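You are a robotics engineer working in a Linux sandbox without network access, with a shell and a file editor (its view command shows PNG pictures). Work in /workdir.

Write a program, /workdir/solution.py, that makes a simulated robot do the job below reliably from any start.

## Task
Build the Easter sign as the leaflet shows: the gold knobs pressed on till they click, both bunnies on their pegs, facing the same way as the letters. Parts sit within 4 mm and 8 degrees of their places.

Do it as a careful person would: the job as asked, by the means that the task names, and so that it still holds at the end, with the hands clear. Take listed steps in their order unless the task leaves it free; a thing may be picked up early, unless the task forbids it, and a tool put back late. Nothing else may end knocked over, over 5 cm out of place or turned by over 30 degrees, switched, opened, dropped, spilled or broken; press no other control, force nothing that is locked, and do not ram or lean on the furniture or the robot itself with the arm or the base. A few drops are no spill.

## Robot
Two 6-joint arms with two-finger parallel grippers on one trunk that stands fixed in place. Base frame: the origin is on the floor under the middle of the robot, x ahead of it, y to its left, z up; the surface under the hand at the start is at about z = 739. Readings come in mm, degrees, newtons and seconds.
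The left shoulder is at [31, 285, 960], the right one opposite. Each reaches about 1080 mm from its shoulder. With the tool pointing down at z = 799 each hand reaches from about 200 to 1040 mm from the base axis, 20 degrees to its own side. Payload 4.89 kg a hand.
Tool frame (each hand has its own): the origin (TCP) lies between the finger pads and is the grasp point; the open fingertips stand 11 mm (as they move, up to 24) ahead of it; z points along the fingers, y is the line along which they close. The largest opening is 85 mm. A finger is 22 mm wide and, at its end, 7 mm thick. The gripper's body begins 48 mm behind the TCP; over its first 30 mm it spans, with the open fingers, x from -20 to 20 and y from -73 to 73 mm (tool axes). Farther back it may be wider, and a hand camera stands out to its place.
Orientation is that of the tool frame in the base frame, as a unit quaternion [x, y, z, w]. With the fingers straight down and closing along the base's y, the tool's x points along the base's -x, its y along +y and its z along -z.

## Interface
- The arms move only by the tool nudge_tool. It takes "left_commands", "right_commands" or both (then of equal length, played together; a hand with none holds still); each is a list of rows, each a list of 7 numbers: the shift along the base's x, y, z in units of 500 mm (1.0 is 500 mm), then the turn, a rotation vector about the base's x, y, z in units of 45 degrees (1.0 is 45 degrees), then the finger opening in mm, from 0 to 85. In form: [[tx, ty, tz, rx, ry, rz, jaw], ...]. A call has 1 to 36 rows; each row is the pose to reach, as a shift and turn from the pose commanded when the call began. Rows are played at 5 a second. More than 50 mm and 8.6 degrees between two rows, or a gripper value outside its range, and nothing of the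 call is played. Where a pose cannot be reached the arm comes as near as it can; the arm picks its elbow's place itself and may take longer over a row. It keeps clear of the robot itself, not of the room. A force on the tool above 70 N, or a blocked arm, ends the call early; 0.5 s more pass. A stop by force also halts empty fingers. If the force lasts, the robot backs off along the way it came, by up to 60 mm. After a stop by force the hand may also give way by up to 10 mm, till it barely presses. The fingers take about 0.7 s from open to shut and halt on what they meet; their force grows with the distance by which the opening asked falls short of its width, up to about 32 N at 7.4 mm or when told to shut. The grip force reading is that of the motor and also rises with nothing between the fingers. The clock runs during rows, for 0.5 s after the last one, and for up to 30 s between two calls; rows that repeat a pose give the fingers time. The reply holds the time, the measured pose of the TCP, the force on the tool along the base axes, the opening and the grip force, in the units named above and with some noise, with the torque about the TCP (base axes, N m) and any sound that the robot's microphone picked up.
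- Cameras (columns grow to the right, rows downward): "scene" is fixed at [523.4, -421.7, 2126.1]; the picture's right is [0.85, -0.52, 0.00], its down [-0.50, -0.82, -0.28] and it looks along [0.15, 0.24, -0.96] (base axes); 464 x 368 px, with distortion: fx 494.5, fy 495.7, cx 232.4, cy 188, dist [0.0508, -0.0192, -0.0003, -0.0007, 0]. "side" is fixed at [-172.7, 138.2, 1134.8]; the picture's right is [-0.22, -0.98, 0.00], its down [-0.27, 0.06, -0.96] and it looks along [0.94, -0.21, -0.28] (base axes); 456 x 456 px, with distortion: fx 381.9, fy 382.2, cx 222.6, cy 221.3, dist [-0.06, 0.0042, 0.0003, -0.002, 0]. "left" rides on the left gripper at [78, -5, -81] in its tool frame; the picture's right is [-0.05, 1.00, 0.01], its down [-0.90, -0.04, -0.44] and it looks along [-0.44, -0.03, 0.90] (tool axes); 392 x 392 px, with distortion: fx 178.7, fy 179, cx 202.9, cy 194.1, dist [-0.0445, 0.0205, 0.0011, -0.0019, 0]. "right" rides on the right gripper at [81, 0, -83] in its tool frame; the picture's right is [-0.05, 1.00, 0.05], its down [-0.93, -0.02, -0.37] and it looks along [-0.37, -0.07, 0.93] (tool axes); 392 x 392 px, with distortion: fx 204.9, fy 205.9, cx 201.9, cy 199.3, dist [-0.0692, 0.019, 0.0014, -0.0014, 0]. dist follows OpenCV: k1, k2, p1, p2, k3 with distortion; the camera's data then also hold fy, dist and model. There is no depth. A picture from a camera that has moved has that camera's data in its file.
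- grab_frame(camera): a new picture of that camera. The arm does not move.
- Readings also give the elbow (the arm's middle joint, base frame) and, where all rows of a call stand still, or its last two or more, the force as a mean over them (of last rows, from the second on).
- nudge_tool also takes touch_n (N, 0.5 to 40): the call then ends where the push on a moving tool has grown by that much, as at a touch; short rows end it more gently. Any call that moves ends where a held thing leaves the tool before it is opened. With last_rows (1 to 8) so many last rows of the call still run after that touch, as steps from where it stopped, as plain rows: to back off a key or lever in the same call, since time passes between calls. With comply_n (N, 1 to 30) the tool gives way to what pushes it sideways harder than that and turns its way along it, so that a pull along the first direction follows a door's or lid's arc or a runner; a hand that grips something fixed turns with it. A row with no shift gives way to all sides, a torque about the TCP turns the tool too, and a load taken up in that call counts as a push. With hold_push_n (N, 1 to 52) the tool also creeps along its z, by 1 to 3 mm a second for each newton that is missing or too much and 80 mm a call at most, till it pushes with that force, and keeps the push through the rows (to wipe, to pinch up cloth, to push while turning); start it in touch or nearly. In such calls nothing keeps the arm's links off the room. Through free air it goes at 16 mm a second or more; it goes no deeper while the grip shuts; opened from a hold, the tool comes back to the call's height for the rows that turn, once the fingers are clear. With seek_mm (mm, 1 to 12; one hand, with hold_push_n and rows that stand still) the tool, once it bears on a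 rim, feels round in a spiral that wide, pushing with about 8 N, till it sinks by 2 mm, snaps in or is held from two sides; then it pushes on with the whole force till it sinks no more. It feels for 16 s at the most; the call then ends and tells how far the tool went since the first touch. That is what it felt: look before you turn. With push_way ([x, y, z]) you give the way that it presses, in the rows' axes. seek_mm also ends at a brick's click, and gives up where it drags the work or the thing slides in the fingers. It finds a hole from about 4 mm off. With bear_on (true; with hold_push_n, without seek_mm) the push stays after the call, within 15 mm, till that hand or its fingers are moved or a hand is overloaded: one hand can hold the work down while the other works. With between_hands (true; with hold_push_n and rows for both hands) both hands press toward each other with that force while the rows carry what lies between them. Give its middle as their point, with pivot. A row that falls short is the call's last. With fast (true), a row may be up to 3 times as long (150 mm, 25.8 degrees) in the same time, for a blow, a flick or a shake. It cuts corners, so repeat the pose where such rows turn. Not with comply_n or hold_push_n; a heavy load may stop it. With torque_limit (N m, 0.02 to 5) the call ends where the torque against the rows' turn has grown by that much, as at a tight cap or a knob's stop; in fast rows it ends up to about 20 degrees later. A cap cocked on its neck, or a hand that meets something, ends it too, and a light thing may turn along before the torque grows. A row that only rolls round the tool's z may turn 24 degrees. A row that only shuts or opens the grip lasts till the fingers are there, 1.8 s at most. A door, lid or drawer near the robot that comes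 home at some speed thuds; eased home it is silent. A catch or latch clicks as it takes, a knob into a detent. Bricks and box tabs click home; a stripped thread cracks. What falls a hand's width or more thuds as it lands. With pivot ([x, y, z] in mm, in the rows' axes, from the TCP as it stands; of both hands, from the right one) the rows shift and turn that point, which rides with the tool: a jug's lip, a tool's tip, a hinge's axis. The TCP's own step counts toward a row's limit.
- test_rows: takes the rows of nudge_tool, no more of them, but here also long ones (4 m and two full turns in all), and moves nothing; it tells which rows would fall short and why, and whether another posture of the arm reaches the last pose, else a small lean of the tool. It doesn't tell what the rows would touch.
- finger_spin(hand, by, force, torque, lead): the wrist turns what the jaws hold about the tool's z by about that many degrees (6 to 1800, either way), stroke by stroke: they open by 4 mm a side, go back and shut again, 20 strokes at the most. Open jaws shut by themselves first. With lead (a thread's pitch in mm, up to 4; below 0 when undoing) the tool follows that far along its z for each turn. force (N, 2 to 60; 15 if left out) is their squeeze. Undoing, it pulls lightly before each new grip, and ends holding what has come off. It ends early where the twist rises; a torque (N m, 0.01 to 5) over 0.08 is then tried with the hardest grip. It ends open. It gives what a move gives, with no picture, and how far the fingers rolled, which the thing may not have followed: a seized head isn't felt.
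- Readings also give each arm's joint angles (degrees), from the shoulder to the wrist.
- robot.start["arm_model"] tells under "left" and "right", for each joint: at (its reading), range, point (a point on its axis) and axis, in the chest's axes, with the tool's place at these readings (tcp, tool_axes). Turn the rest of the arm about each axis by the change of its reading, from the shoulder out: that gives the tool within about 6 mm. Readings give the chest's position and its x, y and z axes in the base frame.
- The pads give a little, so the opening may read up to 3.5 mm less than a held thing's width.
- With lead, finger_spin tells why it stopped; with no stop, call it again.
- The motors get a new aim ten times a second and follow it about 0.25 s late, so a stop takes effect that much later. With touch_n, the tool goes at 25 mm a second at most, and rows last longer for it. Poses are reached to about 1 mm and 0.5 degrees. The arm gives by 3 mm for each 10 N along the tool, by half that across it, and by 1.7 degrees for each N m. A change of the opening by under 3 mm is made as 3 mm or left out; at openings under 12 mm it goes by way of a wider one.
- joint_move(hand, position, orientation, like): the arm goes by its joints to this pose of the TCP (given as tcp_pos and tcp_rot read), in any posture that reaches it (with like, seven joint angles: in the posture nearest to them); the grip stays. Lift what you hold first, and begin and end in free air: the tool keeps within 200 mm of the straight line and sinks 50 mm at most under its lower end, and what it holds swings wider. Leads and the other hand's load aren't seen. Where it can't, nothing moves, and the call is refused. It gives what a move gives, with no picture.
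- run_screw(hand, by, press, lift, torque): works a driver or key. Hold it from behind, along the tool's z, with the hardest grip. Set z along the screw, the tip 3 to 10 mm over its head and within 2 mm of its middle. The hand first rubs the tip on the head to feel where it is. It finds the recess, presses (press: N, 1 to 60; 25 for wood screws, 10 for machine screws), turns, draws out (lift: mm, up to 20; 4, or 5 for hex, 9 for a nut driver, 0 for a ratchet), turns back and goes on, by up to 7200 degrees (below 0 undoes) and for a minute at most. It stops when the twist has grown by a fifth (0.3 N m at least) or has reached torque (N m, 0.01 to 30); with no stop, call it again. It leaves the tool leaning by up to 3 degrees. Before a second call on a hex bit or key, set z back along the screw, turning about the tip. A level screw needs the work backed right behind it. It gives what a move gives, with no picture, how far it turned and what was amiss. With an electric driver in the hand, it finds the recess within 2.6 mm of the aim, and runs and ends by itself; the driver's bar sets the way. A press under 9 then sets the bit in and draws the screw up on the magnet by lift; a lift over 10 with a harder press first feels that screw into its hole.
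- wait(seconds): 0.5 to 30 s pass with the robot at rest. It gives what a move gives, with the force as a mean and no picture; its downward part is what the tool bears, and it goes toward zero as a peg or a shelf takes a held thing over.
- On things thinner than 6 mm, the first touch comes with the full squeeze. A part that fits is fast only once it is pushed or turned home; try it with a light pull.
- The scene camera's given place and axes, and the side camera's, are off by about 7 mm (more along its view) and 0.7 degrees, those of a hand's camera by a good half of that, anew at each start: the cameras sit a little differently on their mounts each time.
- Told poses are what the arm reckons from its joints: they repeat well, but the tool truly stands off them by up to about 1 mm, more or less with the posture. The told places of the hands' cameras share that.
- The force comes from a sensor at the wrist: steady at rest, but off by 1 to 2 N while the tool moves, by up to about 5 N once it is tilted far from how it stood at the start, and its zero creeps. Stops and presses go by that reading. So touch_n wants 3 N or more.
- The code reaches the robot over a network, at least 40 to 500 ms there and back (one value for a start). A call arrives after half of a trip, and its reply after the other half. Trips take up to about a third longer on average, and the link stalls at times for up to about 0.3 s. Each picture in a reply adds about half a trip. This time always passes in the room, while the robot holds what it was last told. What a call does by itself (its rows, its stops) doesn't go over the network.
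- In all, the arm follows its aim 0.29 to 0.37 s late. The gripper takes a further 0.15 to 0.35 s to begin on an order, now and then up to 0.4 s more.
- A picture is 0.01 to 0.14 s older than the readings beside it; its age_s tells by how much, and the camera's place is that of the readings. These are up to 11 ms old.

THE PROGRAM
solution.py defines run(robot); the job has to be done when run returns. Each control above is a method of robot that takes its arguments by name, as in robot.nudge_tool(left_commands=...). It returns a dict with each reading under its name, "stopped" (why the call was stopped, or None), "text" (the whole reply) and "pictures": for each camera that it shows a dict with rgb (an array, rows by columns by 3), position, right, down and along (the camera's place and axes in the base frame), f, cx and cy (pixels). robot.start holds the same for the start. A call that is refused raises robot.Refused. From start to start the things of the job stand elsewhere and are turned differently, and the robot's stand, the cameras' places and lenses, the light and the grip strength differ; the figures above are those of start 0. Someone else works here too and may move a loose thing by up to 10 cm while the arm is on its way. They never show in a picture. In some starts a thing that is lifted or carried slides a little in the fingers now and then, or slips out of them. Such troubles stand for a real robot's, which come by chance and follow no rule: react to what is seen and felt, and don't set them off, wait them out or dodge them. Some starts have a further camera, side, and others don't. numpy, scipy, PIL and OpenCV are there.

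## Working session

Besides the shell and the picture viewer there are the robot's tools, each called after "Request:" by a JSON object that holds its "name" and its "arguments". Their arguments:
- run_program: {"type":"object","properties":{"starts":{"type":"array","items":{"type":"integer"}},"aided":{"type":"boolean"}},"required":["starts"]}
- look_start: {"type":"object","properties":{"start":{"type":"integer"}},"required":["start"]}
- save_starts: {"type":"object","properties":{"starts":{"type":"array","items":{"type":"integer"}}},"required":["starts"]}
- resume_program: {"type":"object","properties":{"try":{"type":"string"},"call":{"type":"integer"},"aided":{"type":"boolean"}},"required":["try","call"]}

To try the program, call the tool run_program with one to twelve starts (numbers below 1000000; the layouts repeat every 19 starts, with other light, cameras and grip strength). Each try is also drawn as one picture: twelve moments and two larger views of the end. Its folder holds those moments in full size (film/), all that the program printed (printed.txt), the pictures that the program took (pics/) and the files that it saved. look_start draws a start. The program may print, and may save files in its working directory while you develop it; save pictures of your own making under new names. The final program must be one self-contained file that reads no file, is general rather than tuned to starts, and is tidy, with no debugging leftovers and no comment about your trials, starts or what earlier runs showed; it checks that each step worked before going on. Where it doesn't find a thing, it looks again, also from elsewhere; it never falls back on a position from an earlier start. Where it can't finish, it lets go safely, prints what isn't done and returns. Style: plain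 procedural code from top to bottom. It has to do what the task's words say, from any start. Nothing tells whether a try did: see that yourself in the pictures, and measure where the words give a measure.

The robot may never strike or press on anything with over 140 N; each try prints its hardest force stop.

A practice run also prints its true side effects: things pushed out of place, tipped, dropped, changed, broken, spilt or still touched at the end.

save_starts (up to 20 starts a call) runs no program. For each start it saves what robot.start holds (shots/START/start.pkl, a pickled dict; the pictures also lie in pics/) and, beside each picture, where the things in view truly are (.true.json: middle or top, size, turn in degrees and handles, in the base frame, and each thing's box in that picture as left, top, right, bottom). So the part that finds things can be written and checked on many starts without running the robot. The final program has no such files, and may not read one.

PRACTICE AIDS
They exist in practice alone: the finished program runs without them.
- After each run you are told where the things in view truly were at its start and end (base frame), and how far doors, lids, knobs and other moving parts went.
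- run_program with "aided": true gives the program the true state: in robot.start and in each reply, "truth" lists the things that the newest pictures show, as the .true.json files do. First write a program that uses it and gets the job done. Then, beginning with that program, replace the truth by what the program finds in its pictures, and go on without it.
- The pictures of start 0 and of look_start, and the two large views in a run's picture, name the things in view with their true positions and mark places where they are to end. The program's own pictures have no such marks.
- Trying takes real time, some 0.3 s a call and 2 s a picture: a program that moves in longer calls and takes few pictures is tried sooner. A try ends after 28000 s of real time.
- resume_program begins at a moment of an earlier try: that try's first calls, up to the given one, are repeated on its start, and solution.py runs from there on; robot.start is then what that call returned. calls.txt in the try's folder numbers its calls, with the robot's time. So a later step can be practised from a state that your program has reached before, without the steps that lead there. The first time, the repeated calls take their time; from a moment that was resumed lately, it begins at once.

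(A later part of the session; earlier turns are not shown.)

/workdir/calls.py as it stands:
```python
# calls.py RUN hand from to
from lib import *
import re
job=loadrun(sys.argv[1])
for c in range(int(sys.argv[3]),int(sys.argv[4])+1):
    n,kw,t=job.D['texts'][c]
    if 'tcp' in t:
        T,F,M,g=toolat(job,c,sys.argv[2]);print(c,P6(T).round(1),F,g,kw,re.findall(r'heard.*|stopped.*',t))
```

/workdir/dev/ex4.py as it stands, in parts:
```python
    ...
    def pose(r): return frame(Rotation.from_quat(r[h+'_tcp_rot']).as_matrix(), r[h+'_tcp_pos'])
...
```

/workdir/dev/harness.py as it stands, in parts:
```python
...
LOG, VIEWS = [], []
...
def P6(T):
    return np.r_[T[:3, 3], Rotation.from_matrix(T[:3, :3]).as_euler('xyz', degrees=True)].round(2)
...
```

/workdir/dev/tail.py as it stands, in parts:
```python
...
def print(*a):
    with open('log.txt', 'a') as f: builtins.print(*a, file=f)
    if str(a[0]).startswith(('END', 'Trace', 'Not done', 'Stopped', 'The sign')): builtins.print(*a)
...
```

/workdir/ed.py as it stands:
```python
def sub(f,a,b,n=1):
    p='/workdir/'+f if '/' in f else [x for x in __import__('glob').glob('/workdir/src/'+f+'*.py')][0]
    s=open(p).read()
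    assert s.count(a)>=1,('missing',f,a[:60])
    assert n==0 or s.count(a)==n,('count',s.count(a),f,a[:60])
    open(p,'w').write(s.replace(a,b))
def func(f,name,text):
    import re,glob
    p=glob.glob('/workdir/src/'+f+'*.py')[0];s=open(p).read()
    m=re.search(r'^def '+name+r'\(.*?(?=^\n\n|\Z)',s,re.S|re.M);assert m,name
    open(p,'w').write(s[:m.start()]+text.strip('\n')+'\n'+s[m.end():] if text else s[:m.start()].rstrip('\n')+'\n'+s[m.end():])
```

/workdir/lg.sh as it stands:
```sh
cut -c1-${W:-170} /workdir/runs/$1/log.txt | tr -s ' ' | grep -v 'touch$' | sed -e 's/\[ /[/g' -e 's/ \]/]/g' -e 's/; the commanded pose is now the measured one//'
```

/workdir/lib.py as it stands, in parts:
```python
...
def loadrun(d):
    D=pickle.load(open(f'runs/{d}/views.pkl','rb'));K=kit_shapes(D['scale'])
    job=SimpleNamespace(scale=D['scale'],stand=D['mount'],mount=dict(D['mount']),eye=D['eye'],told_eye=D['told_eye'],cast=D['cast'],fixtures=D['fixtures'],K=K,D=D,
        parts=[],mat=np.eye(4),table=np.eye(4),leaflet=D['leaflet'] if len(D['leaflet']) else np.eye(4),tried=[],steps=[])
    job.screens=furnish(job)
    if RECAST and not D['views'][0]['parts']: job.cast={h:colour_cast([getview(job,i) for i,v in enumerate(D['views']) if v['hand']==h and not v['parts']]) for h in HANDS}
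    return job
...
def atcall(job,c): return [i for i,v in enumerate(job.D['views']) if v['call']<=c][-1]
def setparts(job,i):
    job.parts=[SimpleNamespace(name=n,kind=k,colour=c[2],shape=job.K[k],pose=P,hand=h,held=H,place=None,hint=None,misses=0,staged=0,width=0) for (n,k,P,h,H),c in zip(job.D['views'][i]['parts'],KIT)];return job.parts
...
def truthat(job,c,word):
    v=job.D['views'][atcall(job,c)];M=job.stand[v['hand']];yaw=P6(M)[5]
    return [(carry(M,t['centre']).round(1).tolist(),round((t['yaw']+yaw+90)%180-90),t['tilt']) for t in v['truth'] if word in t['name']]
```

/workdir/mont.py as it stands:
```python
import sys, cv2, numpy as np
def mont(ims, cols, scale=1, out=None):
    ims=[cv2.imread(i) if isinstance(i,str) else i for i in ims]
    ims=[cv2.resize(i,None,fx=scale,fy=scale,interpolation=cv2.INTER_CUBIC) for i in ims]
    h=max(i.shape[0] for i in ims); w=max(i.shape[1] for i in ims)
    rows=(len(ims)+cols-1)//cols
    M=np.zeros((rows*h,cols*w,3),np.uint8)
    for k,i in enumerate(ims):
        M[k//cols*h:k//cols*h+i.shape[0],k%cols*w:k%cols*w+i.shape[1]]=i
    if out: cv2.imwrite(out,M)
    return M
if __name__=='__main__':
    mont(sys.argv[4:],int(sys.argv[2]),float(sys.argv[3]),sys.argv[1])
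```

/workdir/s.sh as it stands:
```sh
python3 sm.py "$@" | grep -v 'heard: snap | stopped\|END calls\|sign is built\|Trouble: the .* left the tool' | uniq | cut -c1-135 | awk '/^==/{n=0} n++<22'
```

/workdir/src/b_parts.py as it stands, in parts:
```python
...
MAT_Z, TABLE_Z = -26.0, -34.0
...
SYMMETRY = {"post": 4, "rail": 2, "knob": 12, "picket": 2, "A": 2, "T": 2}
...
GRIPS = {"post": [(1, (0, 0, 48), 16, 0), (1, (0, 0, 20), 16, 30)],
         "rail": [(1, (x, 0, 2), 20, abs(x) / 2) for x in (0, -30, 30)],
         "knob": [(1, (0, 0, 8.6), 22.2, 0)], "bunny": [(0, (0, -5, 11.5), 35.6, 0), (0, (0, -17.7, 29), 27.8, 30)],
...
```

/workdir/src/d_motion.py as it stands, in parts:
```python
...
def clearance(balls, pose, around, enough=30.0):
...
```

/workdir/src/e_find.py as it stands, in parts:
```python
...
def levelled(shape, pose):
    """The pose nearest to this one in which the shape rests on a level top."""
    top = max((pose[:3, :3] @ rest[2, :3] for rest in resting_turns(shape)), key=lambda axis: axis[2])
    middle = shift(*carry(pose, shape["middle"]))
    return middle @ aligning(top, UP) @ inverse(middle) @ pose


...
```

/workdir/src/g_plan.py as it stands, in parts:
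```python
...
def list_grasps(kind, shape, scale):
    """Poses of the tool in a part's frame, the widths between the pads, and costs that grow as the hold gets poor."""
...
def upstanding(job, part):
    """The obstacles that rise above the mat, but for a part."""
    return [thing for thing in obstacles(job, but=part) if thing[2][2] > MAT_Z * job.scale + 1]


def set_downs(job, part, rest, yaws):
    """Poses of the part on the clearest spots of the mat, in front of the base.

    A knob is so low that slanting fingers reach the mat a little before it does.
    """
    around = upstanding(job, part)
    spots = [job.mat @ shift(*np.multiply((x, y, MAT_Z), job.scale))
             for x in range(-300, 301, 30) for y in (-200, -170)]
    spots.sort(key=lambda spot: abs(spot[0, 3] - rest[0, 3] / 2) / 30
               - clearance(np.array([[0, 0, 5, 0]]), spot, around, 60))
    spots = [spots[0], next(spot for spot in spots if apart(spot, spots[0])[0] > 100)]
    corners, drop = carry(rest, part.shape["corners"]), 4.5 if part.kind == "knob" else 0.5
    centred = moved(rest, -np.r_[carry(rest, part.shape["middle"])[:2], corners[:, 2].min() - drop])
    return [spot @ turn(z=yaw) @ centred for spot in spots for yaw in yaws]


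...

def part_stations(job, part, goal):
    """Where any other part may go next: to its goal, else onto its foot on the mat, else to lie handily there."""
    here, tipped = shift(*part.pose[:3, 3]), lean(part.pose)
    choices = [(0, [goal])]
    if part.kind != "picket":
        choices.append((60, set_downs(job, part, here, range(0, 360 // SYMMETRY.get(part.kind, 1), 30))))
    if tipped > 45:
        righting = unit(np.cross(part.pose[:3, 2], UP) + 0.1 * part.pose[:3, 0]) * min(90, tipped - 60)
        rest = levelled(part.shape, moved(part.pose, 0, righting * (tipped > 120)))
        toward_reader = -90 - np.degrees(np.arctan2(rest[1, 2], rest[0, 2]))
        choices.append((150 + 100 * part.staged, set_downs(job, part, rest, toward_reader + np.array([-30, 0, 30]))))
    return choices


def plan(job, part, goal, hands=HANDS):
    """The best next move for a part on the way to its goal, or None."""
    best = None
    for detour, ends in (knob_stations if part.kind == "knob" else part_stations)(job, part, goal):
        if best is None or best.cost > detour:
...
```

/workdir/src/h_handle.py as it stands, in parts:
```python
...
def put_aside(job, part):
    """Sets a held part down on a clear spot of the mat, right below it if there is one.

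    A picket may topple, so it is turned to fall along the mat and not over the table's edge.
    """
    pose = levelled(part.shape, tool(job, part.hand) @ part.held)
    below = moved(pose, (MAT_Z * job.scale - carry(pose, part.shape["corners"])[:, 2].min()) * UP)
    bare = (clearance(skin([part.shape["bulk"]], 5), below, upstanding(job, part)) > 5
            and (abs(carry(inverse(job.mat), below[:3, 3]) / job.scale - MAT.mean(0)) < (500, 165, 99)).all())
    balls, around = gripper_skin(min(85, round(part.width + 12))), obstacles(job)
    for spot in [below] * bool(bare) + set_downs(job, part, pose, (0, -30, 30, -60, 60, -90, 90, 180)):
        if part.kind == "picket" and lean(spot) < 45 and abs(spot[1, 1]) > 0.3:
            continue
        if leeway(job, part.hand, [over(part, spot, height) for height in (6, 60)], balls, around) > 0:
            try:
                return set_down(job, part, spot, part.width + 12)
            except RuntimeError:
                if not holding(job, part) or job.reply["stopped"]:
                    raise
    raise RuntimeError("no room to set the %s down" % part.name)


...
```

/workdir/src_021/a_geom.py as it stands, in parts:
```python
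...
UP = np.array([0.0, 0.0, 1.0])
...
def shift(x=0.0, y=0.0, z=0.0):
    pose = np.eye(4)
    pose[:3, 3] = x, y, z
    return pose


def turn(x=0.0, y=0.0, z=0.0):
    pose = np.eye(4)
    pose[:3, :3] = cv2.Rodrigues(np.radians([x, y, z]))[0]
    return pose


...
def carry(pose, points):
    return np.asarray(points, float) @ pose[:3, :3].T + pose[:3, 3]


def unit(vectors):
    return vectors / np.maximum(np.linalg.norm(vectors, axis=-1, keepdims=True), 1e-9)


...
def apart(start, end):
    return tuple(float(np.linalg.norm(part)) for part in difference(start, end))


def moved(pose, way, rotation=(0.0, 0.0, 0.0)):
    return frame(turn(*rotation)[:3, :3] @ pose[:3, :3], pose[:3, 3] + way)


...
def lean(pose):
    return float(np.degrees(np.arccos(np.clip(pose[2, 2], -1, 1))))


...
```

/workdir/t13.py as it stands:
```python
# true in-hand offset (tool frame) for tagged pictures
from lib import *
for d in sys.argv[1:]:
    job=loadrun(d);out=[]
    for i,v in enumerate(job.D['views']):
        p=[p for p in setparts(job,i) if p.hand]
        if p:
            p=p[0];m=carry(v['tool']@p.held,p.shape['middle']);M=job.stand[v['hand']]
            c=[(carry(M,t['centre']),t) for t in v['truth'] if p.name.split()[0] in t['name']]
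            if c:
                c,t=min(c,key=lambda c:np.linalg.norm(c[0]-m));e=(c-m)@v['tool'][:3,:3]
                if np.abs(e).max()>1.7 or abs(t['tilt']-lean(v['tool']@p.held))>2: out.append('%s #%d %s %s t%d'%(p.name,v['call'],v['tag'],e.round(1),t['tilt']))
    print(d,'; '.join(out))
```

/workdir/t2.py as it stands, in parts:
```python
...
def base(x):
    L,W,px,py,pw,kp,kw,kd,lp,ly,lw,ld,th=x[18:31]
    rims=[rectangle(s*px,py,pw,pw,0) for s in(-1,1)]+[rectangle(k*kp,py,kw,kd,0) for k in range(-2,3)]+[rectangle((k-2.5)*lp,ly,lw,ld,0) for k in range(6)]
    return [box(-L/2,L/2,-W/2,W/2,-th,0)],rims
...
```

Request:
{"name": "run_program", "arguments": {"starts": [90,91,92,93,94,95,97,98], "aided": true}}

```text
start 90: the program ran to its end; ended at 1174 s after 497 calls; force stops 0; side effects: none; picture: runs/028_start90/film.png
truly, at the start (base frame, mm): fence post middle [796.0, 350.0, 782.0], turned 91.0 degrees; fence post middle [731.0, 349.0, 782.0], turned 91.0 degrees; fence rail middle [642.0, 19.0, 755.0], turned 81.0 degrees; fence picket middle [805.0, 266.0, 798.0], turned -89.0 degrees; fence picket middle [765.0, 265.0, 798.0], turned -89.0 degrees; fence picket middle [715.0, 264.0, 798.0], turned -89.0 degrees; fence picket middle [670.0, 263.0, 798.0], turned -89.0 degrees; fence picket middle [625.0, 262.0, 798.0], turned -89.0 degrees; pink letter middle [664.0, -351.0, 769.0], turned 91.0 degrees; yellow letter middle [602.0, -292.0, 769.0], turned -25.0 degrees; green letter middle [848.0, -338.0, 769.0], turned -174.0 degrees; blue letter middle [882.0, -292.0, 761.0], turned -179.0 degrees; purple letter middle [633.0, -324.0, 769.0], turned 85.0 degrees; orange letter middle [737.0, -270.0, 769.0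], turned 91.0 degrees; black bunny middle [822.0, -394.0, 768.0], turned 172.0 degrees; beige bunny middle [557.0, 215.0, 768.0], turned -60.0 degrees
truly, at the end (base frame, mm): fence post middle [786.0, 128.0, 794.0], turned 91.0 degrees; fence post middle [791.0, -136.0, 794.0], turned 91.0 degrees; fence rail middle [789.0, -4.0, 824.0], turned 91.0 degrees; fence picket middle [787.0, 42.0, 810.0], turned -89.0 degrees; fence picket middle [787.0, 88.0, 810.0], turned -89.0 degrees; fence picket middle [789.0, -4.0, 810.0], turned -89.0 degrees; fence picket middle [789.0, -50.0, 810.0], turned -89.0 degrees; fence picket middle [791.0, -96.0, 810.0], turned -89.0 degrees; pink letter middle [725.0, 99.0, 781.0], turned -89.0 degrees; yellow letter middle [725.0, 57.0, 781.0], turned 91.0 degrees; green letter middle [726.0, 15.0, 781.0], turned -89.0 degrees; blue letter middle [727.0, -27.0, 781.0], turned -89.0 degrees; purple letter middle [728.0, -69.0, 781.0], turned -89.0 degrees; orange letter middle [728.0, -111.0, 781.0], turned -89.0 degrees; black bunny middle [733.0, 164.0, 794.0], turned 1.0 degrees; beige bunny middle [739.0, -175.0, 794.0], turned 1.0 degrees
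The sign is built.
END calls 498 pics 158 robot time 1173.5 real 1086

start 91: the program ran to its end; ended at 1341 s after 607 calls; force stops 0; side effects: none; picture: runs/028_start91/film.png
truly, at the start (base frame, mm): fence post middle [825.0, 311.0, 794.0], turned 100.0 degrees; fence post middle [765.0, 305.0, 794.0], turned 1.0 degrees; fence rail middle [711.0, -60.0, 768.0], turned 97.0 degrees; fence picket middle [840.0, 233.0, 808.0], turned -84.0 degrees; fence picket middle [799.0, 229.0, 808.0], turned -84.0 degrees; fence picket middle [757.0, 224.0, 808.0], turned -84.0 degrees; fence picket middle [715.0, 220.0, 808.0], turned -84.0 degrees; fence picket middle [673.0, 215.0, 808.0], turned -84.0 degrees; pink letter middle [1007.0, -265.0, 751.0], turned -92.0 degrees; yellow letter middle [981.0, -361.0, 774.0], turned 166.0 degrees; green letter middle [891.0, -263.0, 782.0], turned 96.0 degrees; blue letter middle [856.0, -396.0, 782.0], turned 16.0 degrees; purple letter middle [969.0, -293.0, 751.0], turned -104.0 degrees; orange letter middle [713.0, -388.0, 782.0], turned 47.0 degrees; black bunny middle [626.0, 81.0, 780.0], turned 34.0 degrees; beige bunny middle [621.0, -89.0, 780.0], turned 93.0 degrees
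truly, at the end (base frame, mm): fence post middle [835.0, 104.0, 805.0], turned 96.0 degrees; fence post middle [861.0, -142.0, 805.0], turned -84.0 degrees; fence rail middle [847.0, -19.0, 832.0], turned 96.0 degrees; fence picket middle [838.0, 66.0, 819.0], turned -84.0 degrees; fence picket middle [843.0, 24.0, 819.0], turned -84.0 degrees; fence picket middle [847.0, -19.0, 819.0], turned -84.0 degrees; fence picket middle [851.0, -62.0, 819.0], turned 96.0 degrees; fence picket middle [856.0, -105.0, 819.0], turned 96.0 degrees; pink letter middle [780.0, 72.0, 793.0], turned -83.0 degrees; yellow letter middle [784.0, 33.0, 793.0], turned -84.0 degrees; green letter middle [788.0, -6.0, 793.0], turned -84.0 degrees; blue letter middle [792.0, -45.0, 793.0], turned 96.0 degrees; purple letter middle [796.0, -83.0, 793.0], turned -84.0 degrees; orange letter middle [800.0, -122.0, 793.0], turned -84.0 degrees; black bunny middle [781.0, 133.0, 805.0], turned 6.0 degrees; beige bunny middle [815.0, -182.0, 805.0], turned 6.0 degrees
The sign is built.
END calls 608 pics 183 robot time 1341.4 real 1189

start 92: the program ran to its end; ended at 1121 s after 508 calls; force stops 0; side effects: none; picture: runs/028_start92/film.png
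truly, at the start (base frame, mm): fence post middle [642.0, 462.0, 792.0], turned -88.0 degrees; fence post middle [578.0, 454.0, 792.0], turned 1.0 degrees; fence rail middle [500.0, 91.0, 761.0], turned 78.0 degrees; fence picket middle [659.0, 379.0, 807.0], turned -83.0 degrees; fence picket middle [614.0, 374.0, 807.0], turned -83.0 degrees; fence picket middle [570.0, 369.0, 807.0], turned -83.0 degrees; fence picket middle [526.0, 364.0, 807.0], turned -83.0 degrees; fence picket middle [482.0, 359.0, 807.0], turned -83.0 degrees; pink letter middle [520.0, -188.0, 779.0], turned -150.0 degrees; yellow letter middle [653.0, -232.0, 779.0], turned 97.0 degrees; green letter middle [789.0, -199.0, 771.0], turned 27.0 degrees; blue letter middle [538.0, -238.0, 779.0], turned -66.0 degrees; purple letter middle [644.0, -154.0, 779.0], turned 96.0 degrees; orange letter middle [570.0, -163.0, 779.0], turned -83.0 degrees; black bunny middle [444.0, 465.0, 778.0], turned -164.0 degrees; beige bunny middle [415.0, 16.0, 778.0], turned -88.0 degrees
truly, at the end (base frame, mm): fence post middle [653.0, 242.0, 804.0], turned -84.0 degrees; fence post middle [684.0, -17.0, 804.0], turned 7.0 degrees; fence rail middle [668.0, 113.0, 833.0], turned 97.0 degrees; fence picket middle [663.0, 158.0, 819.0], turned 97.0 degrees; fence picket middle [657.0, 203.0, 819.0], turned -83.0 degrees; fence picket middle [668.0, 112.0, 819.0], turned -83.0 degrees; fence picket middle [674.0, 67.0, 819.0], turned -83.0 degrees; fence picket middle [678.0, 22.0, 819.0], turned -83.0 degrees; pink letter middle [595.0, 208.0, 791.0], turned -83.0 degrees; yellow letter middle [600.0, 167.0, 791.0], turned 97.0 degrees; green letter middle [605.0, 126.0, 791.0], turned -83.0 degrees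; blue letter middle [610.0, 84.0, 791.0], turned 96.0 degrees; purple letter middle [615.0, 44.0, 791.0], turned -83.0 degrees; orange letter middle [620.0, 2.0, 791.0], turned -83.0 degrees; black bunny middle [596.0, 273.0, 804.0], turned 8.0 degrees; beige bunny middle [637.0, -61.0, 804.0], turned 6.0 degrees
The sign is built.
END calls 509 pics 163 robot time 1121.1 real 1024

start 93: the program ran to its end; ended at 1133 s after 495 calls; force stops 0; side effects: none; picture: runs/028_start93/film.png
truly, at the start (base frame, mm): fence post middle [803.0, 269.0, 784.0], turned 87.0 degrees; fence post middle [743.0, 272.0, 784.0], turned 172.0 degrees; fence rail middle [631.0, -37.0, 759.0], turned -105.0 degrees; fence picket middle [805.0, 190.0, 798.0], turned -93.0 degrees; fence picket middle [764.0, 192.0, 798.0], turned -93.0 degrees; fence picket middle [722.0, 194.0, 798.0], turned -93.0 degrees; fence picket middle [681.0, 197.0, 798.0], turned -93.0 degrees; fence picket middle [639.0, 199.0, 798.0], turned -93.0 degrees; pink letter middle [841.0, -414.0, 765.0], turned 41.0 degrees; yellow letter middle [634.0, -370.0, 772.0], turned -95.0 degrees; green letter middle [600.0, -310.0, 772.0], turned -129.0 degrees; blue letter middle [834.0, -353.0, 765.0], turned -49.0 degrees; purple letter middle [597.0, -401.0, 772.0], turned 2.0 degrees; orange letter middle [638.0, -296.0, 772.0], turned -93.0 degrees; black bunny middle [687.0, 251.0, 771.0], turned -42.0 degrees; beige bunny middle [491.0, -132.0, 764.0], turned 172.0 degrees
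truly, at the end (base frame, mm): fence post middle [779.0, 63.0, 795.0], turned 88.0 degrees; fence post middle [765.0, -180.0, 795.0], turned 177.0 degrees; fence rail middle [772.0, -58.0, 822.0], turned -93.0 degrees; fence picket middle [774.0, -16.0, 809.0], turned -93.0 degrees; fence picket middle [777.0, 27.0, 809.0], turned -93.0 degrees; fence picket middle [772.0, -58.0, 809.0], turned -93.0 degrees; fence picket middle [769.0, -100.0, 809.0], turned -93.0 degrees; fence picket middle [767.0, -142.0, 809.0], turned -93.0 degrees; pink letter middle [720.0, 42.0, 783.0], turned -93.0 degrees; yellow letter middle [718.0, 3.0, 783.0], turned -93.0 degrees; green letter middle [716.0, -35.0, 783.0], turned -93.0 degrees; blue letter middle [714.0, -74.0, 783.0], turned 87.0 degrees; purple letter middle [711.0, -113.0, 783.0], turned -93.0 degrees; orange letter middle [710.0, -151.0, 783.0], turned -93.0 degrees; black bunny middle [731.0, 101.0, 795.0], turned -3.0 degrees; beige bunny middle [715.0, -213.0, 795.0], turned -2.0 degrees
The sign is built.
END calls 496 pics 158 robot time 1133.1 real 970

start 94: the program ran to its end; ended at 1310 s after 524 calls; force stops 0; side effects: none; picture: runs/028_start94/film.png
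truly, at the start (base frame, mm): fence post middle [722.0, 433.0, 783.0], turned 104.0 degrees; fence post middle [659.0, 417.0, 783.0], turned 104.0 degrees; fence rail middle [641.0, 66.0, 756.0], turned 107.0 degrees; fence picket middle [749.0, 352.0, 799.0], turned -76.0 degrees; fence picket middle [705.0, 342.0, 799.0], turned -76.0 degrees; fence picket middle [662.0, 331.0, 799.0], turned -76.0 degrees; fence picket middle [618.0, 320.0, 799.0], turned -76.0 degrees; fence picket middle [574.0, 310.0, 799.0], turned -76.0 degrees; pink letter middle [709.0, -260.0, 771.0], turned 84.0 degrees; yellow letter middle [747.0, -280.0, 771.0], turned 104.0 degrees; green letter middle [920.0, -224.0, 771.0], turned -90.0 degrees; blue letter middle [946.0, -118.0, 738.0], turned -60.0 degrees; purple letter middle [665.0, -212.0, 771.0], turned -62.0 degrees; orange letter middle [943.0, -184.0, 763.0], turned -165.0 degrees; black bunny middle [508.0, 192.0, 769.0], turned 15.0 degrees; beige bunny middle [618.0, -51.0, 769.0], turned 118.0 degrees
truly, at the end (base frame, mm): fence post middle [761.0, 214.0, 795.0], turned 104.0 degrees; fence post middle [824.0, -42.0, 795.0], turned 104.0 degrees; fence rail middle [792.0, 86.0, 825.0], turned 104.0 degrees; fence picket middle [781.0, 131.0, 811.0], turned -76.0 degrees; fence picket middle [770.0, 175.0, 811.0], turned -76.0 degrees; fence picket middle [792.0, 86.0, 811.0], turned -76.0 degrees; fence picket middle [803.0, 41.0, 811.0], turned -76.0 degrees; fence picket middle [814.0, -3.0, 811.0], turned -76.0 degrees; pink letter middle [707.0, 172.0, 783.0], turned -76.0 degrees; yellow letter middle [718.0, 132.0, 783.0], turned -76.0 degrees; green letter middle [728.0, 91.0, 783.0], turned -76.0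 degrees; blue letter middle [737.0, 51.0, 783.0], turned -76.0 degrees; purple letter middle [747.0, 10.0, 783.0], turned -76.0 degrees; orange letter middle [757.0, -31.0, 783.0], turned -76.0 degrees; black bunny middle [700.0, 237.0, 795.0], turned 12.0 degrees; beige bunny middle [781.0, -92.0, 795.0], turned 14.0 degrees
The sign is built.
END calls 525 pics 168 robot time 1309.7 real 1115

start 95: the program ran to its end; ended at 1459 s after 587 calls; force stops 0; side effects: none; picture: runs/028_start95/film.png
truly, at the start (base frame, mm): fence post middle [626.0, 306.0, 787.0], turned -61.0 degrees; fence post middle [576.0, 272.0, 787.0], turned 124.0 degrees; fence rail middle [682.0, -74.0, 761.0], turned 128.0 degrees; fence picket middle [676.0, 244.0, 801.0], turned -56.0 degrees; fence picket middle [641.0, 220.0, 801.0], turned -56.0 degrees; fence picket middle [607.0, 197.0, 801.0], turned -56.0 degrees; fence picket middle [572.0, 173.0, 801.0], turned -56.0 degrees; fence picket middle [537.0, 150.0, 801.0], turned -56.0 degrees; pink letter middle [1066.0, -254.0, 767.0], turned -64.0 degrees; yellow letter middle [800.0, -268.0, 775.0], turned 131.0 degrees; green letter middle [1037.0, -156.0, 767.0], turned -36.0 degrees; blue letter middle [1061.0, -200.0, 767.0], turned 117.0 degrees; purple letter middle [872.0, -356.0, 775.0], turned 66.0 degrees; orange letter middle [839.0, -250.0, 775.0], turned 125.0 degrees; black bunny middle [484.0, 219.0, 774.0], turned 147.0 degrees; beige bunny middle [695.0, -222.0, 774.0], turned 163.0 degrees
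truly, at the end (base frame, mm): fence post middle [732.0, 126.0, 798.0], turned -146.0 degrees; fence post middle [871.0, -78.0, 798.0], turned 35.0 degrees; fence rail middle [801.0, 24.0, 825.0], turned 124.0 degrees; fence picket middle [777.0, 59.0, 812.0], turned -56.0 degrees; fence picket middle [752.0, 95.0, 812.0], turned -56.0 degrees; fence picket middle [802.0, 24.0, 812.0], turned -56.0 degrees; fence picket middle [825.0, -11.0, 812.0], turned -56.0 degrees; fence picket middle [849.0, -47.0, 812.0], turned -56.0 degrees; pink letter middle [698.0, 72.0, 786.0], turned -56.0 degrees; yellow letter middle [721.0, 40.0, 786.0], turned -56.0 degrees; green letter middle [743.0, 8.0, 786.0], turned -56.0 degrees; blue letter middle [764.0, -25.0, 786.0], turned 124.0 degrees; purple letter middle [786.0, -57.0, 786.0], turned -56.0 degrees; orange letter middle [809.0, -90.0, 786.0], turned -56.0 degrees; black bunny middle [672.0, 127.0, 798.0], turned 35.0 degrees; beige bunny middle [850.0, -135.0, 798.0], turned 33.0 degrees
The sign is built.
END calls 588 pics 178 robot time 1459.0 real 1281

start 97: the program ran to its end; ended at 1264 s after 522 calls; force stops 0; side effects: none; picture: runs/028_start97/film.png
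truly, at the start (base frame, mm): fence post middle [800.0, 460.0, 794.0], turned 91.0 degrees; fence post middle [739.0, 455.0, 794.0], turned 96.0 degrees; fence rail middle [668.0, 126.0, 768.0], turned 102.0 degrees; fence picket middle [815.0, 381.0, 809.0], turned -84.0 degrees; fence picket middle [772.0, 377.0, 809.0], turned -84.0 degrees; fence picket middle [730.0, 373.0, 809.0], turned -84.0 degrees; fence picket middle [688.0, 369.0, 809.0], turned -84.0 degrees; fence picket middle [645.0, 365.0, 809.0], turned -84.0 degrees; pink letter middle [939.0, -204.0, 775.0], turned 134.0 degrees; yellow letter middle [692.0, -173.0, 782.0], turned 139.0 degrees; green letter middle [931.0, -153.0, 775.0], turned -58.0 degrees; blue letter middle [676.0, -235.0, 782.0], turned 98.0 degrees; purple letter middle [861.0, -124.0, 782.0], turned -84.0 degrees; orange letter middle [776.0, -247.0, 782.0], turned -8.0 degrees; black bunny middle [569.0, 380.0, 781.0], turned -47.0 degrees; beige bunny middle [697.0, -298.0, 776.0], turned 4.0 degrees
truly, at the end (base frame, mm): fence post middle [808.0, 249.0, 806.0], turned 95.0 degrees; fence post middle [832.0, 0.0, 806.0], turned 96.0 degrees; fence rail middle [819.0, 124.0, 834.0], turned 96.0 degrees; fence picket middle [815.0, 168.0, 820.0], turned 96.0 degrees; fence picket middle [811.0, 211.0, 820.0], turned 96.0 degrees; fence picket middle [819.0, 124.0, 820.0], turned 95.0 degrees; fence picket middle [823.0, 81.0, 820.0], turned 96.0 degrees; fence picket middle [827.0, 37.0, 820.0], turned -84.0 degrees; pink letter middle [751.0, 217.0, 794.0], turned -85.0 degrees; yellow letter middle [755.0, 178.0, 794.0], turned -84.0 degrees; green letter middle [759.0, 139.0, 794.0], turned -84.0 degrees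; blue letter middle [763.0, 99.0, 794.0], turned -84.0 degrees; purple letter middle [766.0, 60.0, 794.0], turned -84.0 degrees; orange letter middle [770.0, 20.0, 794.0], turned -84.0 degrees; black bunny middle [754.0, 280.0, 806.0], turned 5.0 degrees; beige bunny middle [785.0, -41.0, 806.0], turned 6.0 degrees
The sign is built.
END calls 523 pics 168 robot time 1263.9 real 1225

start 98: the program ran to its end; ended at 1515 s after 619 calls; force stops 0; side effects: none; picture: runs/028_start98/film.png
truly, at the start (base frame, mm): fence post middle [754.0, 334.0, 786.0], turned 8.0 degrees; fence post middle [694.0, 331.0, 786.0], turned -178.0 degrees; fence rail middle [620.0, -23.0, 760.0], turned 101.0 degrees; fence picket middle [764.0, 255.0, 800.0], turned -88.0 degrees; fence picket middle [722.0, 253.0, 800.0], turned -88.0 degrees; fence picket middle [681.0, 251.0, 800.0], turned -88.0 degrees; fence picket middle [639.0, 249.0, 800.0], turned -88.0 degrees; fence picket middle [597.0, 248.0, 800.0], turned -88.0 degrees; pink letter middle [609.0, -328.0, 774.0], turned 154.0 degrees; yellow letter middle [831.0, -296.0, 766.0], turned -85.0 degrees; green letter middle [865.0, -343.0, 766.0], turned -17.0 degrees; blue letter middle [783.0, -244.0, 774.0], turned 92.0 degrees; purple letter middle [647.0, -324.0, 774.0], turned 92.0 degrees; orange letter middle [713.0, -247.0, 774.0], turned 92.0 degrees; black bunny middle [520.0, 149.0, 772.0], turned 124.0 degrees; beige bunny middle [516.0, -176.0, 772.0], turned 167.0 degrees
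truly, at the end (base frame, mm): fence post middle [750.0, 126.0, 797.0], turned 2.0 degrees; fence post middle [761.0, -120.0, 797.0], turned -178.0 degrees; fence rail middle [755.0, 3.0, 824.0], turned 92.0 degrees; fence picket middle [753.0, 45.0, 811.0], turned -88.0 degrees; fence picket middle [752.0, 88.0, 811.0], turned -88.0 degrees; fence picket middle [756.0, 2.0, 811.0], turned -88.0 degrees; fence picket middle [757.0, -40.0, 811.0], turned -88.0 degrees; fence picket middle [759.0, -83.0, 811.0], turned -88.0 degrees; pink letter middle [693.0, 97.0, 785.0], turned -88.0 degrees; yellow letter middle [694.0, 58.0, 785.0], turned 92.0 degrees; green letter middle [696.0, 19.0, 785.0], turned -88.0 degrees; blue letter middle [698.0, -20.0, 785.0], turned 93.0 degrees; purple letter middle [700.0, -59.0, 785.0], turned -88.0 degrees; orange letter middle [702.0, -97.0, 785.0], turned -88.0 degrees; black bunny middle [699.0, 158.0, 797.0], turned 5.0 degrees; beige bunny middle [713.0, -158.0, 797.0], turned 2.0 degrees
The sign is built.
END calls 620 pics 198 robot time 1515.4 real 1613
```

```bash
cd /workdir && sh s.sh 028_
```

```text
== 028_start90
   search pink E 0.54 [346.17 -97.73 -25.48 2.95 1.79 -179.96] 76
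   search green S 0.54 [335.17 88.08 -25.8 0.51 -0.77 -85.54] 76
  beige#447 hold 455 [(0.28, [-0.2, 0.1, -0.3, -0.0]), (0.29, [-0.9, 0.2, 0.3, 1.2])] False
  beige#447 refit beige bunny True 0.51 [1.9 0.7]
== 028_start91
   search pink E 0.78 [257.74 137.53 -25.84 -90.16 0.02 -8.1] 92
   search purple E 0.81 [275.45 98.82 -26.26 -89.32 0.76 -20.47] 92
   search green S 0.63 [247.86 49.4 -24.29 2.05 1.14 179.68] 92
   search blue T 0.73 [375.75 1.81 -23.68 -0.01 -0.19 100.22] 92
   search yellow A 0.76 [354.47 129.85 -31.14 -0.15 -0.49 69.22] 92
   search orange R 0.75 [352.71 -139.4 -23.78 -0.24 -0.37 130.77] 92
   search black bunny 0.85 [-124.78 -172.38 -23.37 -0.82 -0.39 32.62] 92
   search knob 0.88 [-199.89 -241.04 -31.56 0. 0. 0.] 92
   search knob 0.8 [210.59 -86.88 -24.74 0. 0. 0.] 92
   search picket 0.86 [-251.69 -111.94 -23.06 2.56 -0.05 -0.22] 92
   search picket 0.79 [-251.87 -69.93 -23.39 2.56 0.07 -0.38] 92
   search picket 0.86 [-251.71 13.91 -23.27 2.31 0.01 0.11] 92
   search picket 0.85 [-252.01 -28.25 -23.45 2.21 0.23 0.13] 92
   search picket 0.79 [-251.46 55.87 -23.3 2.4 -0.14 0.45] 92
   search post 0.77 [-330.91 -14.2 -23.66 -0.21 -0.11 -5.55] 92
   search post 0.75 [-330.84 46.83 -23.45 0.11 -0.15 3.18] 92
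   search rail 0.85 [25.53 -106.68 -12.82 0.88 -0.01 -179.33] 92
   search beige bunny 0.79 [40.86 -198.87 -22.46 0.38 -0.64 93.46] 92
  picket#298 hold 308 [(0.26, [0.0, 0.0, 0.0, -0.0]), (0.26, [-0.0, 0.0, 0.0, 0.0])] False
  picket#322 hold 331 [(0.23, [-0.0, 0.0, -0.0, -0.0]), (0.23, [-0.0, 0.0, 0.0, 0.0])] False
== 028_start92
== 028_start93
  purple#400 firm 2.618110553558445
== 028_start94
== 028_start95
   search pink E 0.8 [379.11 96.93 -31.6 -0.01 -0.55 -8.71] 100
   search purple E 0.78 [353.94 -120.44 -23.85 -0.22 -0.03 121.73] 100
   search green S 0.75 [280.76 128.02 -31.43 0.03 -0.13 20.37] 100
   search blue T 0.84 [330.74 123.48 -31.47 -0.03 0.15 172.54] 100
   search yellow A 0.81 [241.04 -130.57 -23.89 0.15 -0.43 7.1] 100
   search orange R 0.73 [247.38 -88.62 -23.7 -0.36 -0.02 -179.3] 100
   search black bunny 0.72 [-343.8 -121.52 -23.32 -0.69 -0.62 118.67] 100
   search knob 0.87 [24.81 -207.82 -24.23 0. 0. 0.] 100
   search knob 0.86 [-158.92 -101.32 -24.41 0. 0. 0.] 100
   search picket 0.74 [-252.1 13.69 -22.93 2.4 -0.13 0.09] 100
   search picket 0.74 [-251.6 -28.17 -23.09 2.42 -0.47 -0.09] 100
   search picket 0.83 [-252.14 -111.95 -22.94 2.73 -0.13 0.2] 100
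   search picket 0.77 [-252.41 -70.63 -22.95 2.26 0.16 -0.95] 100
   search picket 0.71 [-251.64 55.4 -22.74 2.45 -0.39 0.92] 100
   search post 0.72 [-331.65 -14.03 -23.28 0.12 -0.1 -0.34] 100
   search post 0.71 [-331.57 46.19 -23.06 -0.04 -0.17 -4.01] 100
   search rail 0.82 [14.53 -119.56 -12.67 0.98 0.04 4.29] 100
   search beige bunny 0.82 [140.72 -195.29 -22.62 0.42 -0.52 133.85] 100
  rail#156 refit knob True 0.07 [10.9 0.]
  rail#156 search knob 0.83 [-234.42 -150.2 -23.95 0. 0. 0.] 184
  beige#556 short 0 [-0.35 -0.28 8.64 -0.23 -0.24 0.03] [0.44 -0.78 -0.6]
== 028_start97
  knob#148 still knob 1 0.48 [1. 0.]
  knob#148 => [1.86 -0.78 -2.32 -0. -0.52 0.11] False
== 028_start98
  picket#236 firm 2.447486112416769
  picket#260 firm 2.6170455366014806
  picket#284 #291 stopped in row 15 (left hand): the held thing left the tool
  picket#284 search picket 0.85 [43.96 1.84 1.5 16.15 -0.22 177.58] 302
  picket#306 gap 7.5 [-0.18 2.39 -0.6] [-0.24 -0.95 0.42 0.49 0.08 -0.24]
  picket#319 #325 stopped in row 11 (right hand): the held thing left the tool
  picket#319 Trouble: the picket has slipped
  picket#319 search picket 0.84 [45.73 10.89 1.09 10.19 0.15 179.97] 335
  picket#339 gap 5.9 [-0.51 1.64 -0.64] [0.05 0.81 0.24 -0.43 0.02 0.05]
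  picket#352 gap 5.9 [-0.31 0.32 1.55] [-0.28 0.14 -0.47 0.4 0.03 -0.32]
  picket#363 short 0 [-0.28 0.22 73.67 0.05 0.15 -0.06] [-0.16 1.01 1.4]
  picket#363 short 0 [-0.18 -0.48 71.66 -0.19 -0.1 -0.04] [0.12 0.5 0.6]
  picket#363 short 2 [2.81 -0.78 71.75 -0.19 -0.11 -0.04] [0.23 0.69 1.5]
  picket#363 short 2 [-1.78 -0.35 71.7 -0.22 -0.28 0.05] [0.54 0.88 0.8]
  picket#363 short 1.8 [0.61 -2.17 71.63 -0.19 -0.27 0.06] [0.12 0.4 1.4]
  picket#363 short 1.8 [0.37 1.92 71.52 0.16 -0.29 -0.04] [0.53 0.68 1.6]
  picket#363 short 4 [4.16 -0.06 72.06 -0.15 0.07 0.12] [-0.06 1. 1.]
  picket#363 short 4 [-3.92 -0.77 71.44 -0.17 -0.1 0.13] [-0.08 0.5 1.]
  picket#363 short 7 [7.16 0.38 71.68 -0.13 -0.08 0.12] [0.12 0.5 1.2]
  picket#363 short 7 [-6.72 -0.41 71.86 -0.11 -0.09 0.12] [0.01 0.2 1.6]
  picket#363 Trouble: the picket didn't go in
```

```bash
cd /workdir && export OMP_NUM_THREADS=1 OPENBLAS_NUM_THREADS=1; python3 -c "
from ed import *
sub('e_','if len(LOG) > 90 or','if len(LOG) > 104 or')
sub('./sm.py','int(w[-1])>90','int(w[-1])>104')"; sh lg.sh 028_start98 | sed -n '/# 284/,/^pink/p' | cut -c1-130; python3 t13.py 028_start98;  python3 -c "
from lib import *
job=loadrun('028_start98')
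for c in (305,318,338,351,362,410): print(c,[t for t in truthat(job,c,'picket') if t[0][0]>20])
print(job.scale)
"; python3 calls.py 028_start98 right 363 376 | cut -c1-100
```

```text
picket left 34 True [-252.46 -112.39 -22.07 2.38 0.41 -0.62] # 284
 still picket 1 0.73 [0.5 0.2]
 still picket 1 0.77 [0.7 0.9]
 gap 0.2 [-0.08 0.06 0.06] [-0.03 0.82 0.04 0.24 -0.19 -0.18]
 #291 stopped in row 15 (left hand): the held thing left the tool
Trouble: the left hand was held up: stopped in row 15 (left hand): the held thing left the tool
 search picket 0.85 [43.96 1.84 1.5 16.15 -0.22 177.58] 302
 refit picket True 0.81 [0.3 0.8]
picket right 80 True [44.26 1.78 1.45 16.19 0.11 176.83] # 306
 still picket 1 0.75 [0.5 0.7]
 still picket 1 0.87 [0.4 0.3]
 gap 7.5 [-0.18 2.39 -0.6] [-0.24 -0.95 0.42 0.49 0.08 -0.24]
 refit picket True 0.78 [0.2 1.2]
picket right 80 True [44.45 1.88 1.49 15.33 0.09 177.59] # 319
 still picket 1 0.87 [0.3 0.1]
 still picket 1 0.88 [0.1 0.1]
 gap -0.2 [0.12 -0.5 1.4] [0.29 -0.45 -0.25 -0.05 0.04 0.08]
 #325 stopped in row 11 (right hand): the held thing left the tool
Trouble: the picket has slipped
 search picket 0.84 [45.73 10.89 1.09 10.19 0.15 179.97] 335
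 refit picket True 0.76 [0.2 0.3]
picket right 70 True [45.61 10.82 1.22 10.28 -0.07 179.88] # 339
 still picket 1 0.83 [0.3 0.3]
 still picket 1 0.84 [0.3 0.2]
 gap 5.9 [-0.51 1.64 -0.64] [0.05 0.81 0.24 -0.43 0.02 0.05]
 refit picket True 0.75 [1.8 1.3]
picket right 79 True [45.58 9.06 1.38 11.56 0.04 179.75] # 352
 gap 5.9 [-0.31 0.32 1.55] [-0.28 0.14 -0.47 0.4 0.03 -0.32]
 refit picket True 0.76 [5.2 3.1]
picket right 99 True [45.54 3.82 1.39 14.51 -0.06 -179.15] # 363
 still picket 1 0.76 [0.7 0.4]
 still picket 1 0.8 [0.3 0.2]
 gap 0.2 [0.43 0.34 4.18] [0.83 -0.27 -4.16 -0.11 0.2 0.08]
 hold 371 [(0.42, [1.3, 0.1, 1.0, -0.0]), (0.44, [1.4, 0.1, 0.2, -0.3])] False
 short 0 [-0.28 0.22 73.67 0.05 0.15 -0.06] [-0.16 1.01 1.4]
 hold 374 [(0.42, [-0.3, 0.2, -0.2, -0.0]), (0.41, [-0.1, 0.1, -0.0, -0.6])] False
 short 0 [-0.18 -0.48 71.66 -0.19 -0.1 -0.04] [0.12 0.5 0.6]
 hold 377 [(0.46, [-0.1, 0.2, -0.1, -0.0]), (0.43, [0.1, 0.1, 0.0, -0.4])] False
 short 2 [2.81 -0.78 71.75 -0.19 -0.11 -0.04] [0.23 0.69 1.5]
 hold 380 [(0.56, [-0.1, 0.1, -0.0, -0.0]), (0.55, [0.2, 0.1, 0.1, -0.5])] False
 short 2 [-1.78 -0.35 71.7 -0.22 -0.28 0.05] [0.54 0.88 0.8]
 hold 383 [(0.55, [-0.0, 0.1, -0.0, -0.0]), (0.5, [0.2, 0.1, 0.1, -0.4])] False
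 short 1.8 [0.61 -2.17 71.63 -0.19 -0.27 0.06] [0.12 0.4 1.4]
 hold 386 [(0.44, [-0.0, 0.1, -0.0, -0.0]), (0.46, [0.2, 0.1, 0.1, -0.5])] False
 short 1.8 [0.37 1.92 71.52 0.16 -0.29 -0.04] [0.53 0.68 1.6]
 hold 389 [(0.47, [0.0, 0.2, 0.0, -0.0]), (0.48, [0.2, 0.1, 0.1, -0.5])] False
 short 4 [4.16 -0.06 72.06 -0.15 0.07 0.12] [-0.06 1. 1.]
 hold 392 [(0.49, [-0.0, 0.2, -0.0, -0.0]), (0.5, [0.2, 0.1, 0.1, -0.5])] False
 short 4 [-3.92 -0.77 71.44 -0.17 -0.1 0.13] [-0.08 0.5 1.]
 hold 395 [(0.42, [-0.0, 0.1, -0.0, -0.0]), (0.42, [0.2, 0.1, 0.1, -0.5])] False
 short 7 [7.16 0.38 71.68 -0.13 -0.08 0.12] [0.12 0.5 1.2]
 hold 398 [(0.42, [0.0, 0.2, 0.0, -0.0]), (0.43, [0.3, 0.1, 0.2, -0.5])] False
 short 7 [-6.72 -0.41 71.86 -0.11 -0.09 0.12] [0.01 0.2 1.6]
 hold 401 [(0.43, [0.2, 0.2, 0.1, -0.0]), (0.43, [0.3, 0.1, 0.2, -0.4])] False
 hold 404 [(0.48, [-0.2, 0.1, -0.1, -0.0]), (0.5, [0.1, 0.1, -0.0, -0.6])] False
Trouble: the picket didn't go in
 refit picket True 0.82 [8.1 1.1]
picket right 8 True [-2.93 -193.38 -22.47 0.85 0.1 90.9] # 416
 still picket 1 0.89 [0.6 0.3]
 still picket 1 0.92 [0.5 0.5]
 gap 0.2 [0.09 -0.21 0.39] [-0.52 -0.57 -0.2 -0.04 -0.18 -0.03]
 hold 424 [(0.86, [0.1, 0.3, 0.1, -0.0]), (0.87, [-0.1, 0.3, 0.2, -0.2])] False
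 short 0 [-0. -0.17 1.56 -0.03 -0.07 0.01] [-1.19 0.35 1.2]
 refit picket True 0.67 [0.9 0.1]
 => [0.59 -0.14 0.91 0. 0. -0.07] True
 refit pink E True 0.75 [0.3 0.3]
pink E right 33 True [323.9 -126.1 -24.05 0. 0. -118.57] # 438
028_start98 post #101  [ 1.8 -0.8  2.6] t0; picket #200  [-1.1 -1.5  2.2] t0; picket #222  [-0.2 -1.   1.9] t0; picket #245  [-1.6 -1.1  2.2] t0; picket #269  [-1.9 -0.7  2.4] t0; picket #371  [-0.6 -1.1  0.6] t5; picket #374  [-1.4 -2.5 -2.2] t5; picket #377  [-1.6 -1.9 -2.2] t4; picket #380  [-1.1 -2.8 -2.1] t4; picket #383  [-1.  -2.1 -2.1] t4; picket #386  [-0.7 -2.3 -1.7] t4; picket #389  [-0.9 -1.9 -1.3] t4; picket #392  [-0.9 -2.4 -1.8] t4; picket #395  [-1.3 -2.  -2.2] t4; picket #398  [-1.3 -2.3 -2. ] t4; picket #401  [-0.6 -1.9 -2.1] t4; picket #404  [-1.3 -1.9 -2.3] t4; pink E #446  [-0.8  0.8  2.3] t0; black bunny #578  [ 2.1 -0.  -0.3] t0; beige bunny #600  [ 2.1 -0.2  1.1] t0
305 [([43.2, 34.6, 42.5], 1, 1), ([45.4, 16.5, 53.5], -3, 16)]
318 [([43.2, 33.6, 42.5], -1, 0), ([45.4, 16.5, 54.5], -2, 15)]
338 [([43.2, 33.6, 42.5], -1, 0), ([45.6, 20.5, 55.5], 0, 10)]
351 [([43.2, 33.6, 42.5], 0, 1), ([45.6, 19.5, 54.5], 0, 11)]
362 [([42.2, 33.7, 42.5], -1, 0), ([45.5, 17.5, 54.5], 1, 14)]
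410 [([42.2, 33.7, 42.5], 0, 0)]
0.9310581257640818
363 [ 61.2  -2.  138.4 179.8   0.3 -54.8] [0.5, 0.7, 0.3] 25.9 {} []
364 [  62.2   31.8  153.2 -163.3  -29.   172.5] [1.0, 0.2, 0.6] 25.9 {} []
366 [  62.1   32.2  111.1 -163.3  -29.   172.5] [0.9, 0.6, 0.7] 25.9 {'touch_n': 6} []
368 [  62.7   33.1  114.6 -163.4  -29.2  172.5] [2.3, -0.7, 7.3] 5.8 {} []
369 [  63.    32.6  214.3 -163.3  -29.   172.5] [1.2, 0.3, -0.6] 5.8 {'touch_n': 6} []
370 [103.1   5.4 199.2 179.9 -30.  180. ] [0.9, 0.1, 0.2] 5.8 {} []
372 [104.8  33.2 177.6 180.  -30.  179.9] [1.0, 0.2, 1.4] 5.8 {'touch_n': 7} ["stopped in row 19 (ri
373 [104.9   5.8 197.6 179.9 -30.  180. ] [0.8, -0.1, -0.3] 5.8 {} []
375 [ 105.    33.5  177.5  179.7  -30.3 -179.9] [0.5, -0.1, 0.6] 5.8 {'touch_n': 7} ["stopped in row
376 [ 104.5    6.4  197.4  179.9  -30.3 -179.9] [0.4, 0.2, -0.1] 5.8 {} []
```

```bash
cd /workdir && export OMP_NUM_THREADS=1 OPENBLAS_NUM_THREADS=1; cat > e11.py <<'EOF'
from ed import *
sub('b_','''"rail": [(1, (x, 0, 2), 20, abs(x) / 2) for x in (0, -30, 30)],''','''"rail": [(1, (x, 0, 2), 20, abs(x) / 2) for x in (0, -30, 30)] + [(2, (0, 0, 4), 8, 20)],''')
func('g_','set_downs','''def set_downs(job, part, rest, yaws):
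    """Poses of the part on the clearest spots of the mat, in front of the base. The rail needs a whole strip.

    A knob is so low that slanting fingers reach the mat a little before it does.
    """
    around = upstanding(job, part)
    probe = np.array([(x, 0, 5, 0) for x in (range(-140, 141, 20) if part.kind == "rail" else [0])])
    spots = [job.mat @ shift(*np.multiply((x, y, MAT_Z), job.scale))
             for x in range(-300, 301, 30) for y in (-200, -170)]
    spots.sort(key=lambda spot: abs(spot[0, 3] - rest[0, 3] / 2) / 30 - clearance(probe, spot, around, 60))
    spots = [spots[0], next(spot for spot in spots if apart(spot, spots[0])[0] > 100 or part.kind == "rail")]
    corners, drop = carry(rest, part.shape["corners"]), 4.5 if part.kind == "knob" else 0.5
    centred = moved(rest, -np.r_[carry(rest, part.shape["middle"])[:2], corners[:, 2].min() - drop])
    return [spot @ turn(z=yaw) @ centred for spot in spots for yaw in yaws]
''')
func('g_','part_stations','''def part_stations(job, part, goal):
    """Where any other part may go next: to its goal, else onto its foot on the mat, else to lie handily there.

    A rail that lies on its edge is set down leaning, so that it settles on its face.
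    """
    here, tipped = shift(*part.pose[:3, 3]), lean(part.pose)
    choices = [(0, [goal])]
    if part.kind == "rail":
        return choices + [(60, set_downs(job, part, here @ turn(x=57 * (tipped > 45)), (0, 180)))]
    if part.kind != "picket":
        choices.append((60, set_downs(job, part, here, range(0, 360 // SYMMETRY.get(part.kind, 1), 30))))
    if tipped > 45:
        righting = unit(np.cross(part.pose[:3, 2], UP) + 0.1 * part.pose[:3, 0]) * min(90, tipped - 60)
        rest = levelled(part.shape, moved(part.pose, 0, righting * (tipped > 120)))
        toward_reader = -90 - np.degrees(np.arctan2(rest[1, 2], rest[0, 2]))
        choices.append((150 + 100 * part.staged, set_downs(job, part, rest, toward_reader + np.array([-30, 0, 30]))))
    return choices
''')
EOF
python3 e11.py; sh lg.sh 028_start94 | grep -A5 '^rail' | cut -c1-100; python3 -c "
from lib import *
job=loadrun('028_start94');job.shapes=job.K
job.grasps = {k: list_grasps(k, job.K[k], job.scale) for k in ['rail']}
p=[p for p in setparts(job,atcall(job,118)) if p.kind=='rail'][0];goal=shift(0,36,55*job.scale)
m=plan(job,p,goal);print(m.cost,m.hand,m.final)
for P in (shift(0,-120,-3.5)@turn(x=90),shift(0,-120,-3.5)@turn(x=-90),shift(0,0,10)@turn(x=90),shift(20,-85,-15.5)@turn(z=5)@turn(x=-90)):
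    p.pose=P;m=plan(job,p,goal);print(m and (m.cost,m.hand,m.final,P6(m.end),P6(m.end@m.grasp),m.jaws))
"
```

```text
rail left 18 True [-16.4 -115.38 -13.77 -0. 0. 2.98] # 123
 still rail 1 0.94 [0.1 0.]
 still rail 1 0.91 [0.3 0.2]
 gap -0.3 [-0.02 0.27 0.18] [-0.04 -0. -0.11 0. -0.1 0.03]
 hold 131 [(0.79, [0.0, -0.0, 0.0, 0.0]), (0.78, [-0.1, -0.0, 0.0, -0.4])] False
 short 0 [0.26 0.98 0.21 0.33 0.12 -0.01] [-0.1 -0.39 1.6]
18.470342137187494 left True
(np.float64(114.92875593320414), 'right', False, array([ 298.83, -202.56,  -17.04,  -57.  ,    0.  ,   -0.  ]), array([ 298.83, -213.37,    6.91,  147.  ,    0.  ,  180.  ]), [28, 28])
(np.float64(115.41146270436496), 'right', False, array([ 298.83, -202.56,  -17.04,  -57.  ,    0.  ,   -0.  ]), array([ 298.83, -213.37,    6.91, -147.  ,    0.  ,   -0.  ]), [28, 28])
(np.float64(133.5410919946998), 'right', False, array([ 298.83, -202.56,  -17.04,  -57.  ,    0.  ,   -0.  ]), array([ 298.83, -213.37,    6.91,  147.  ,    0.  ,  180.  ]), [28, 28])
(np.float64(184.85480584788593), 'right', False, array([ 298.83, -202.56,  -17.04,  -57.  ,    0.  ,   -0.  ]), array([ 284.37, -215.98,   10.94, -146.09,  -12.54,   -8.3 ]), [13, 28])
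```

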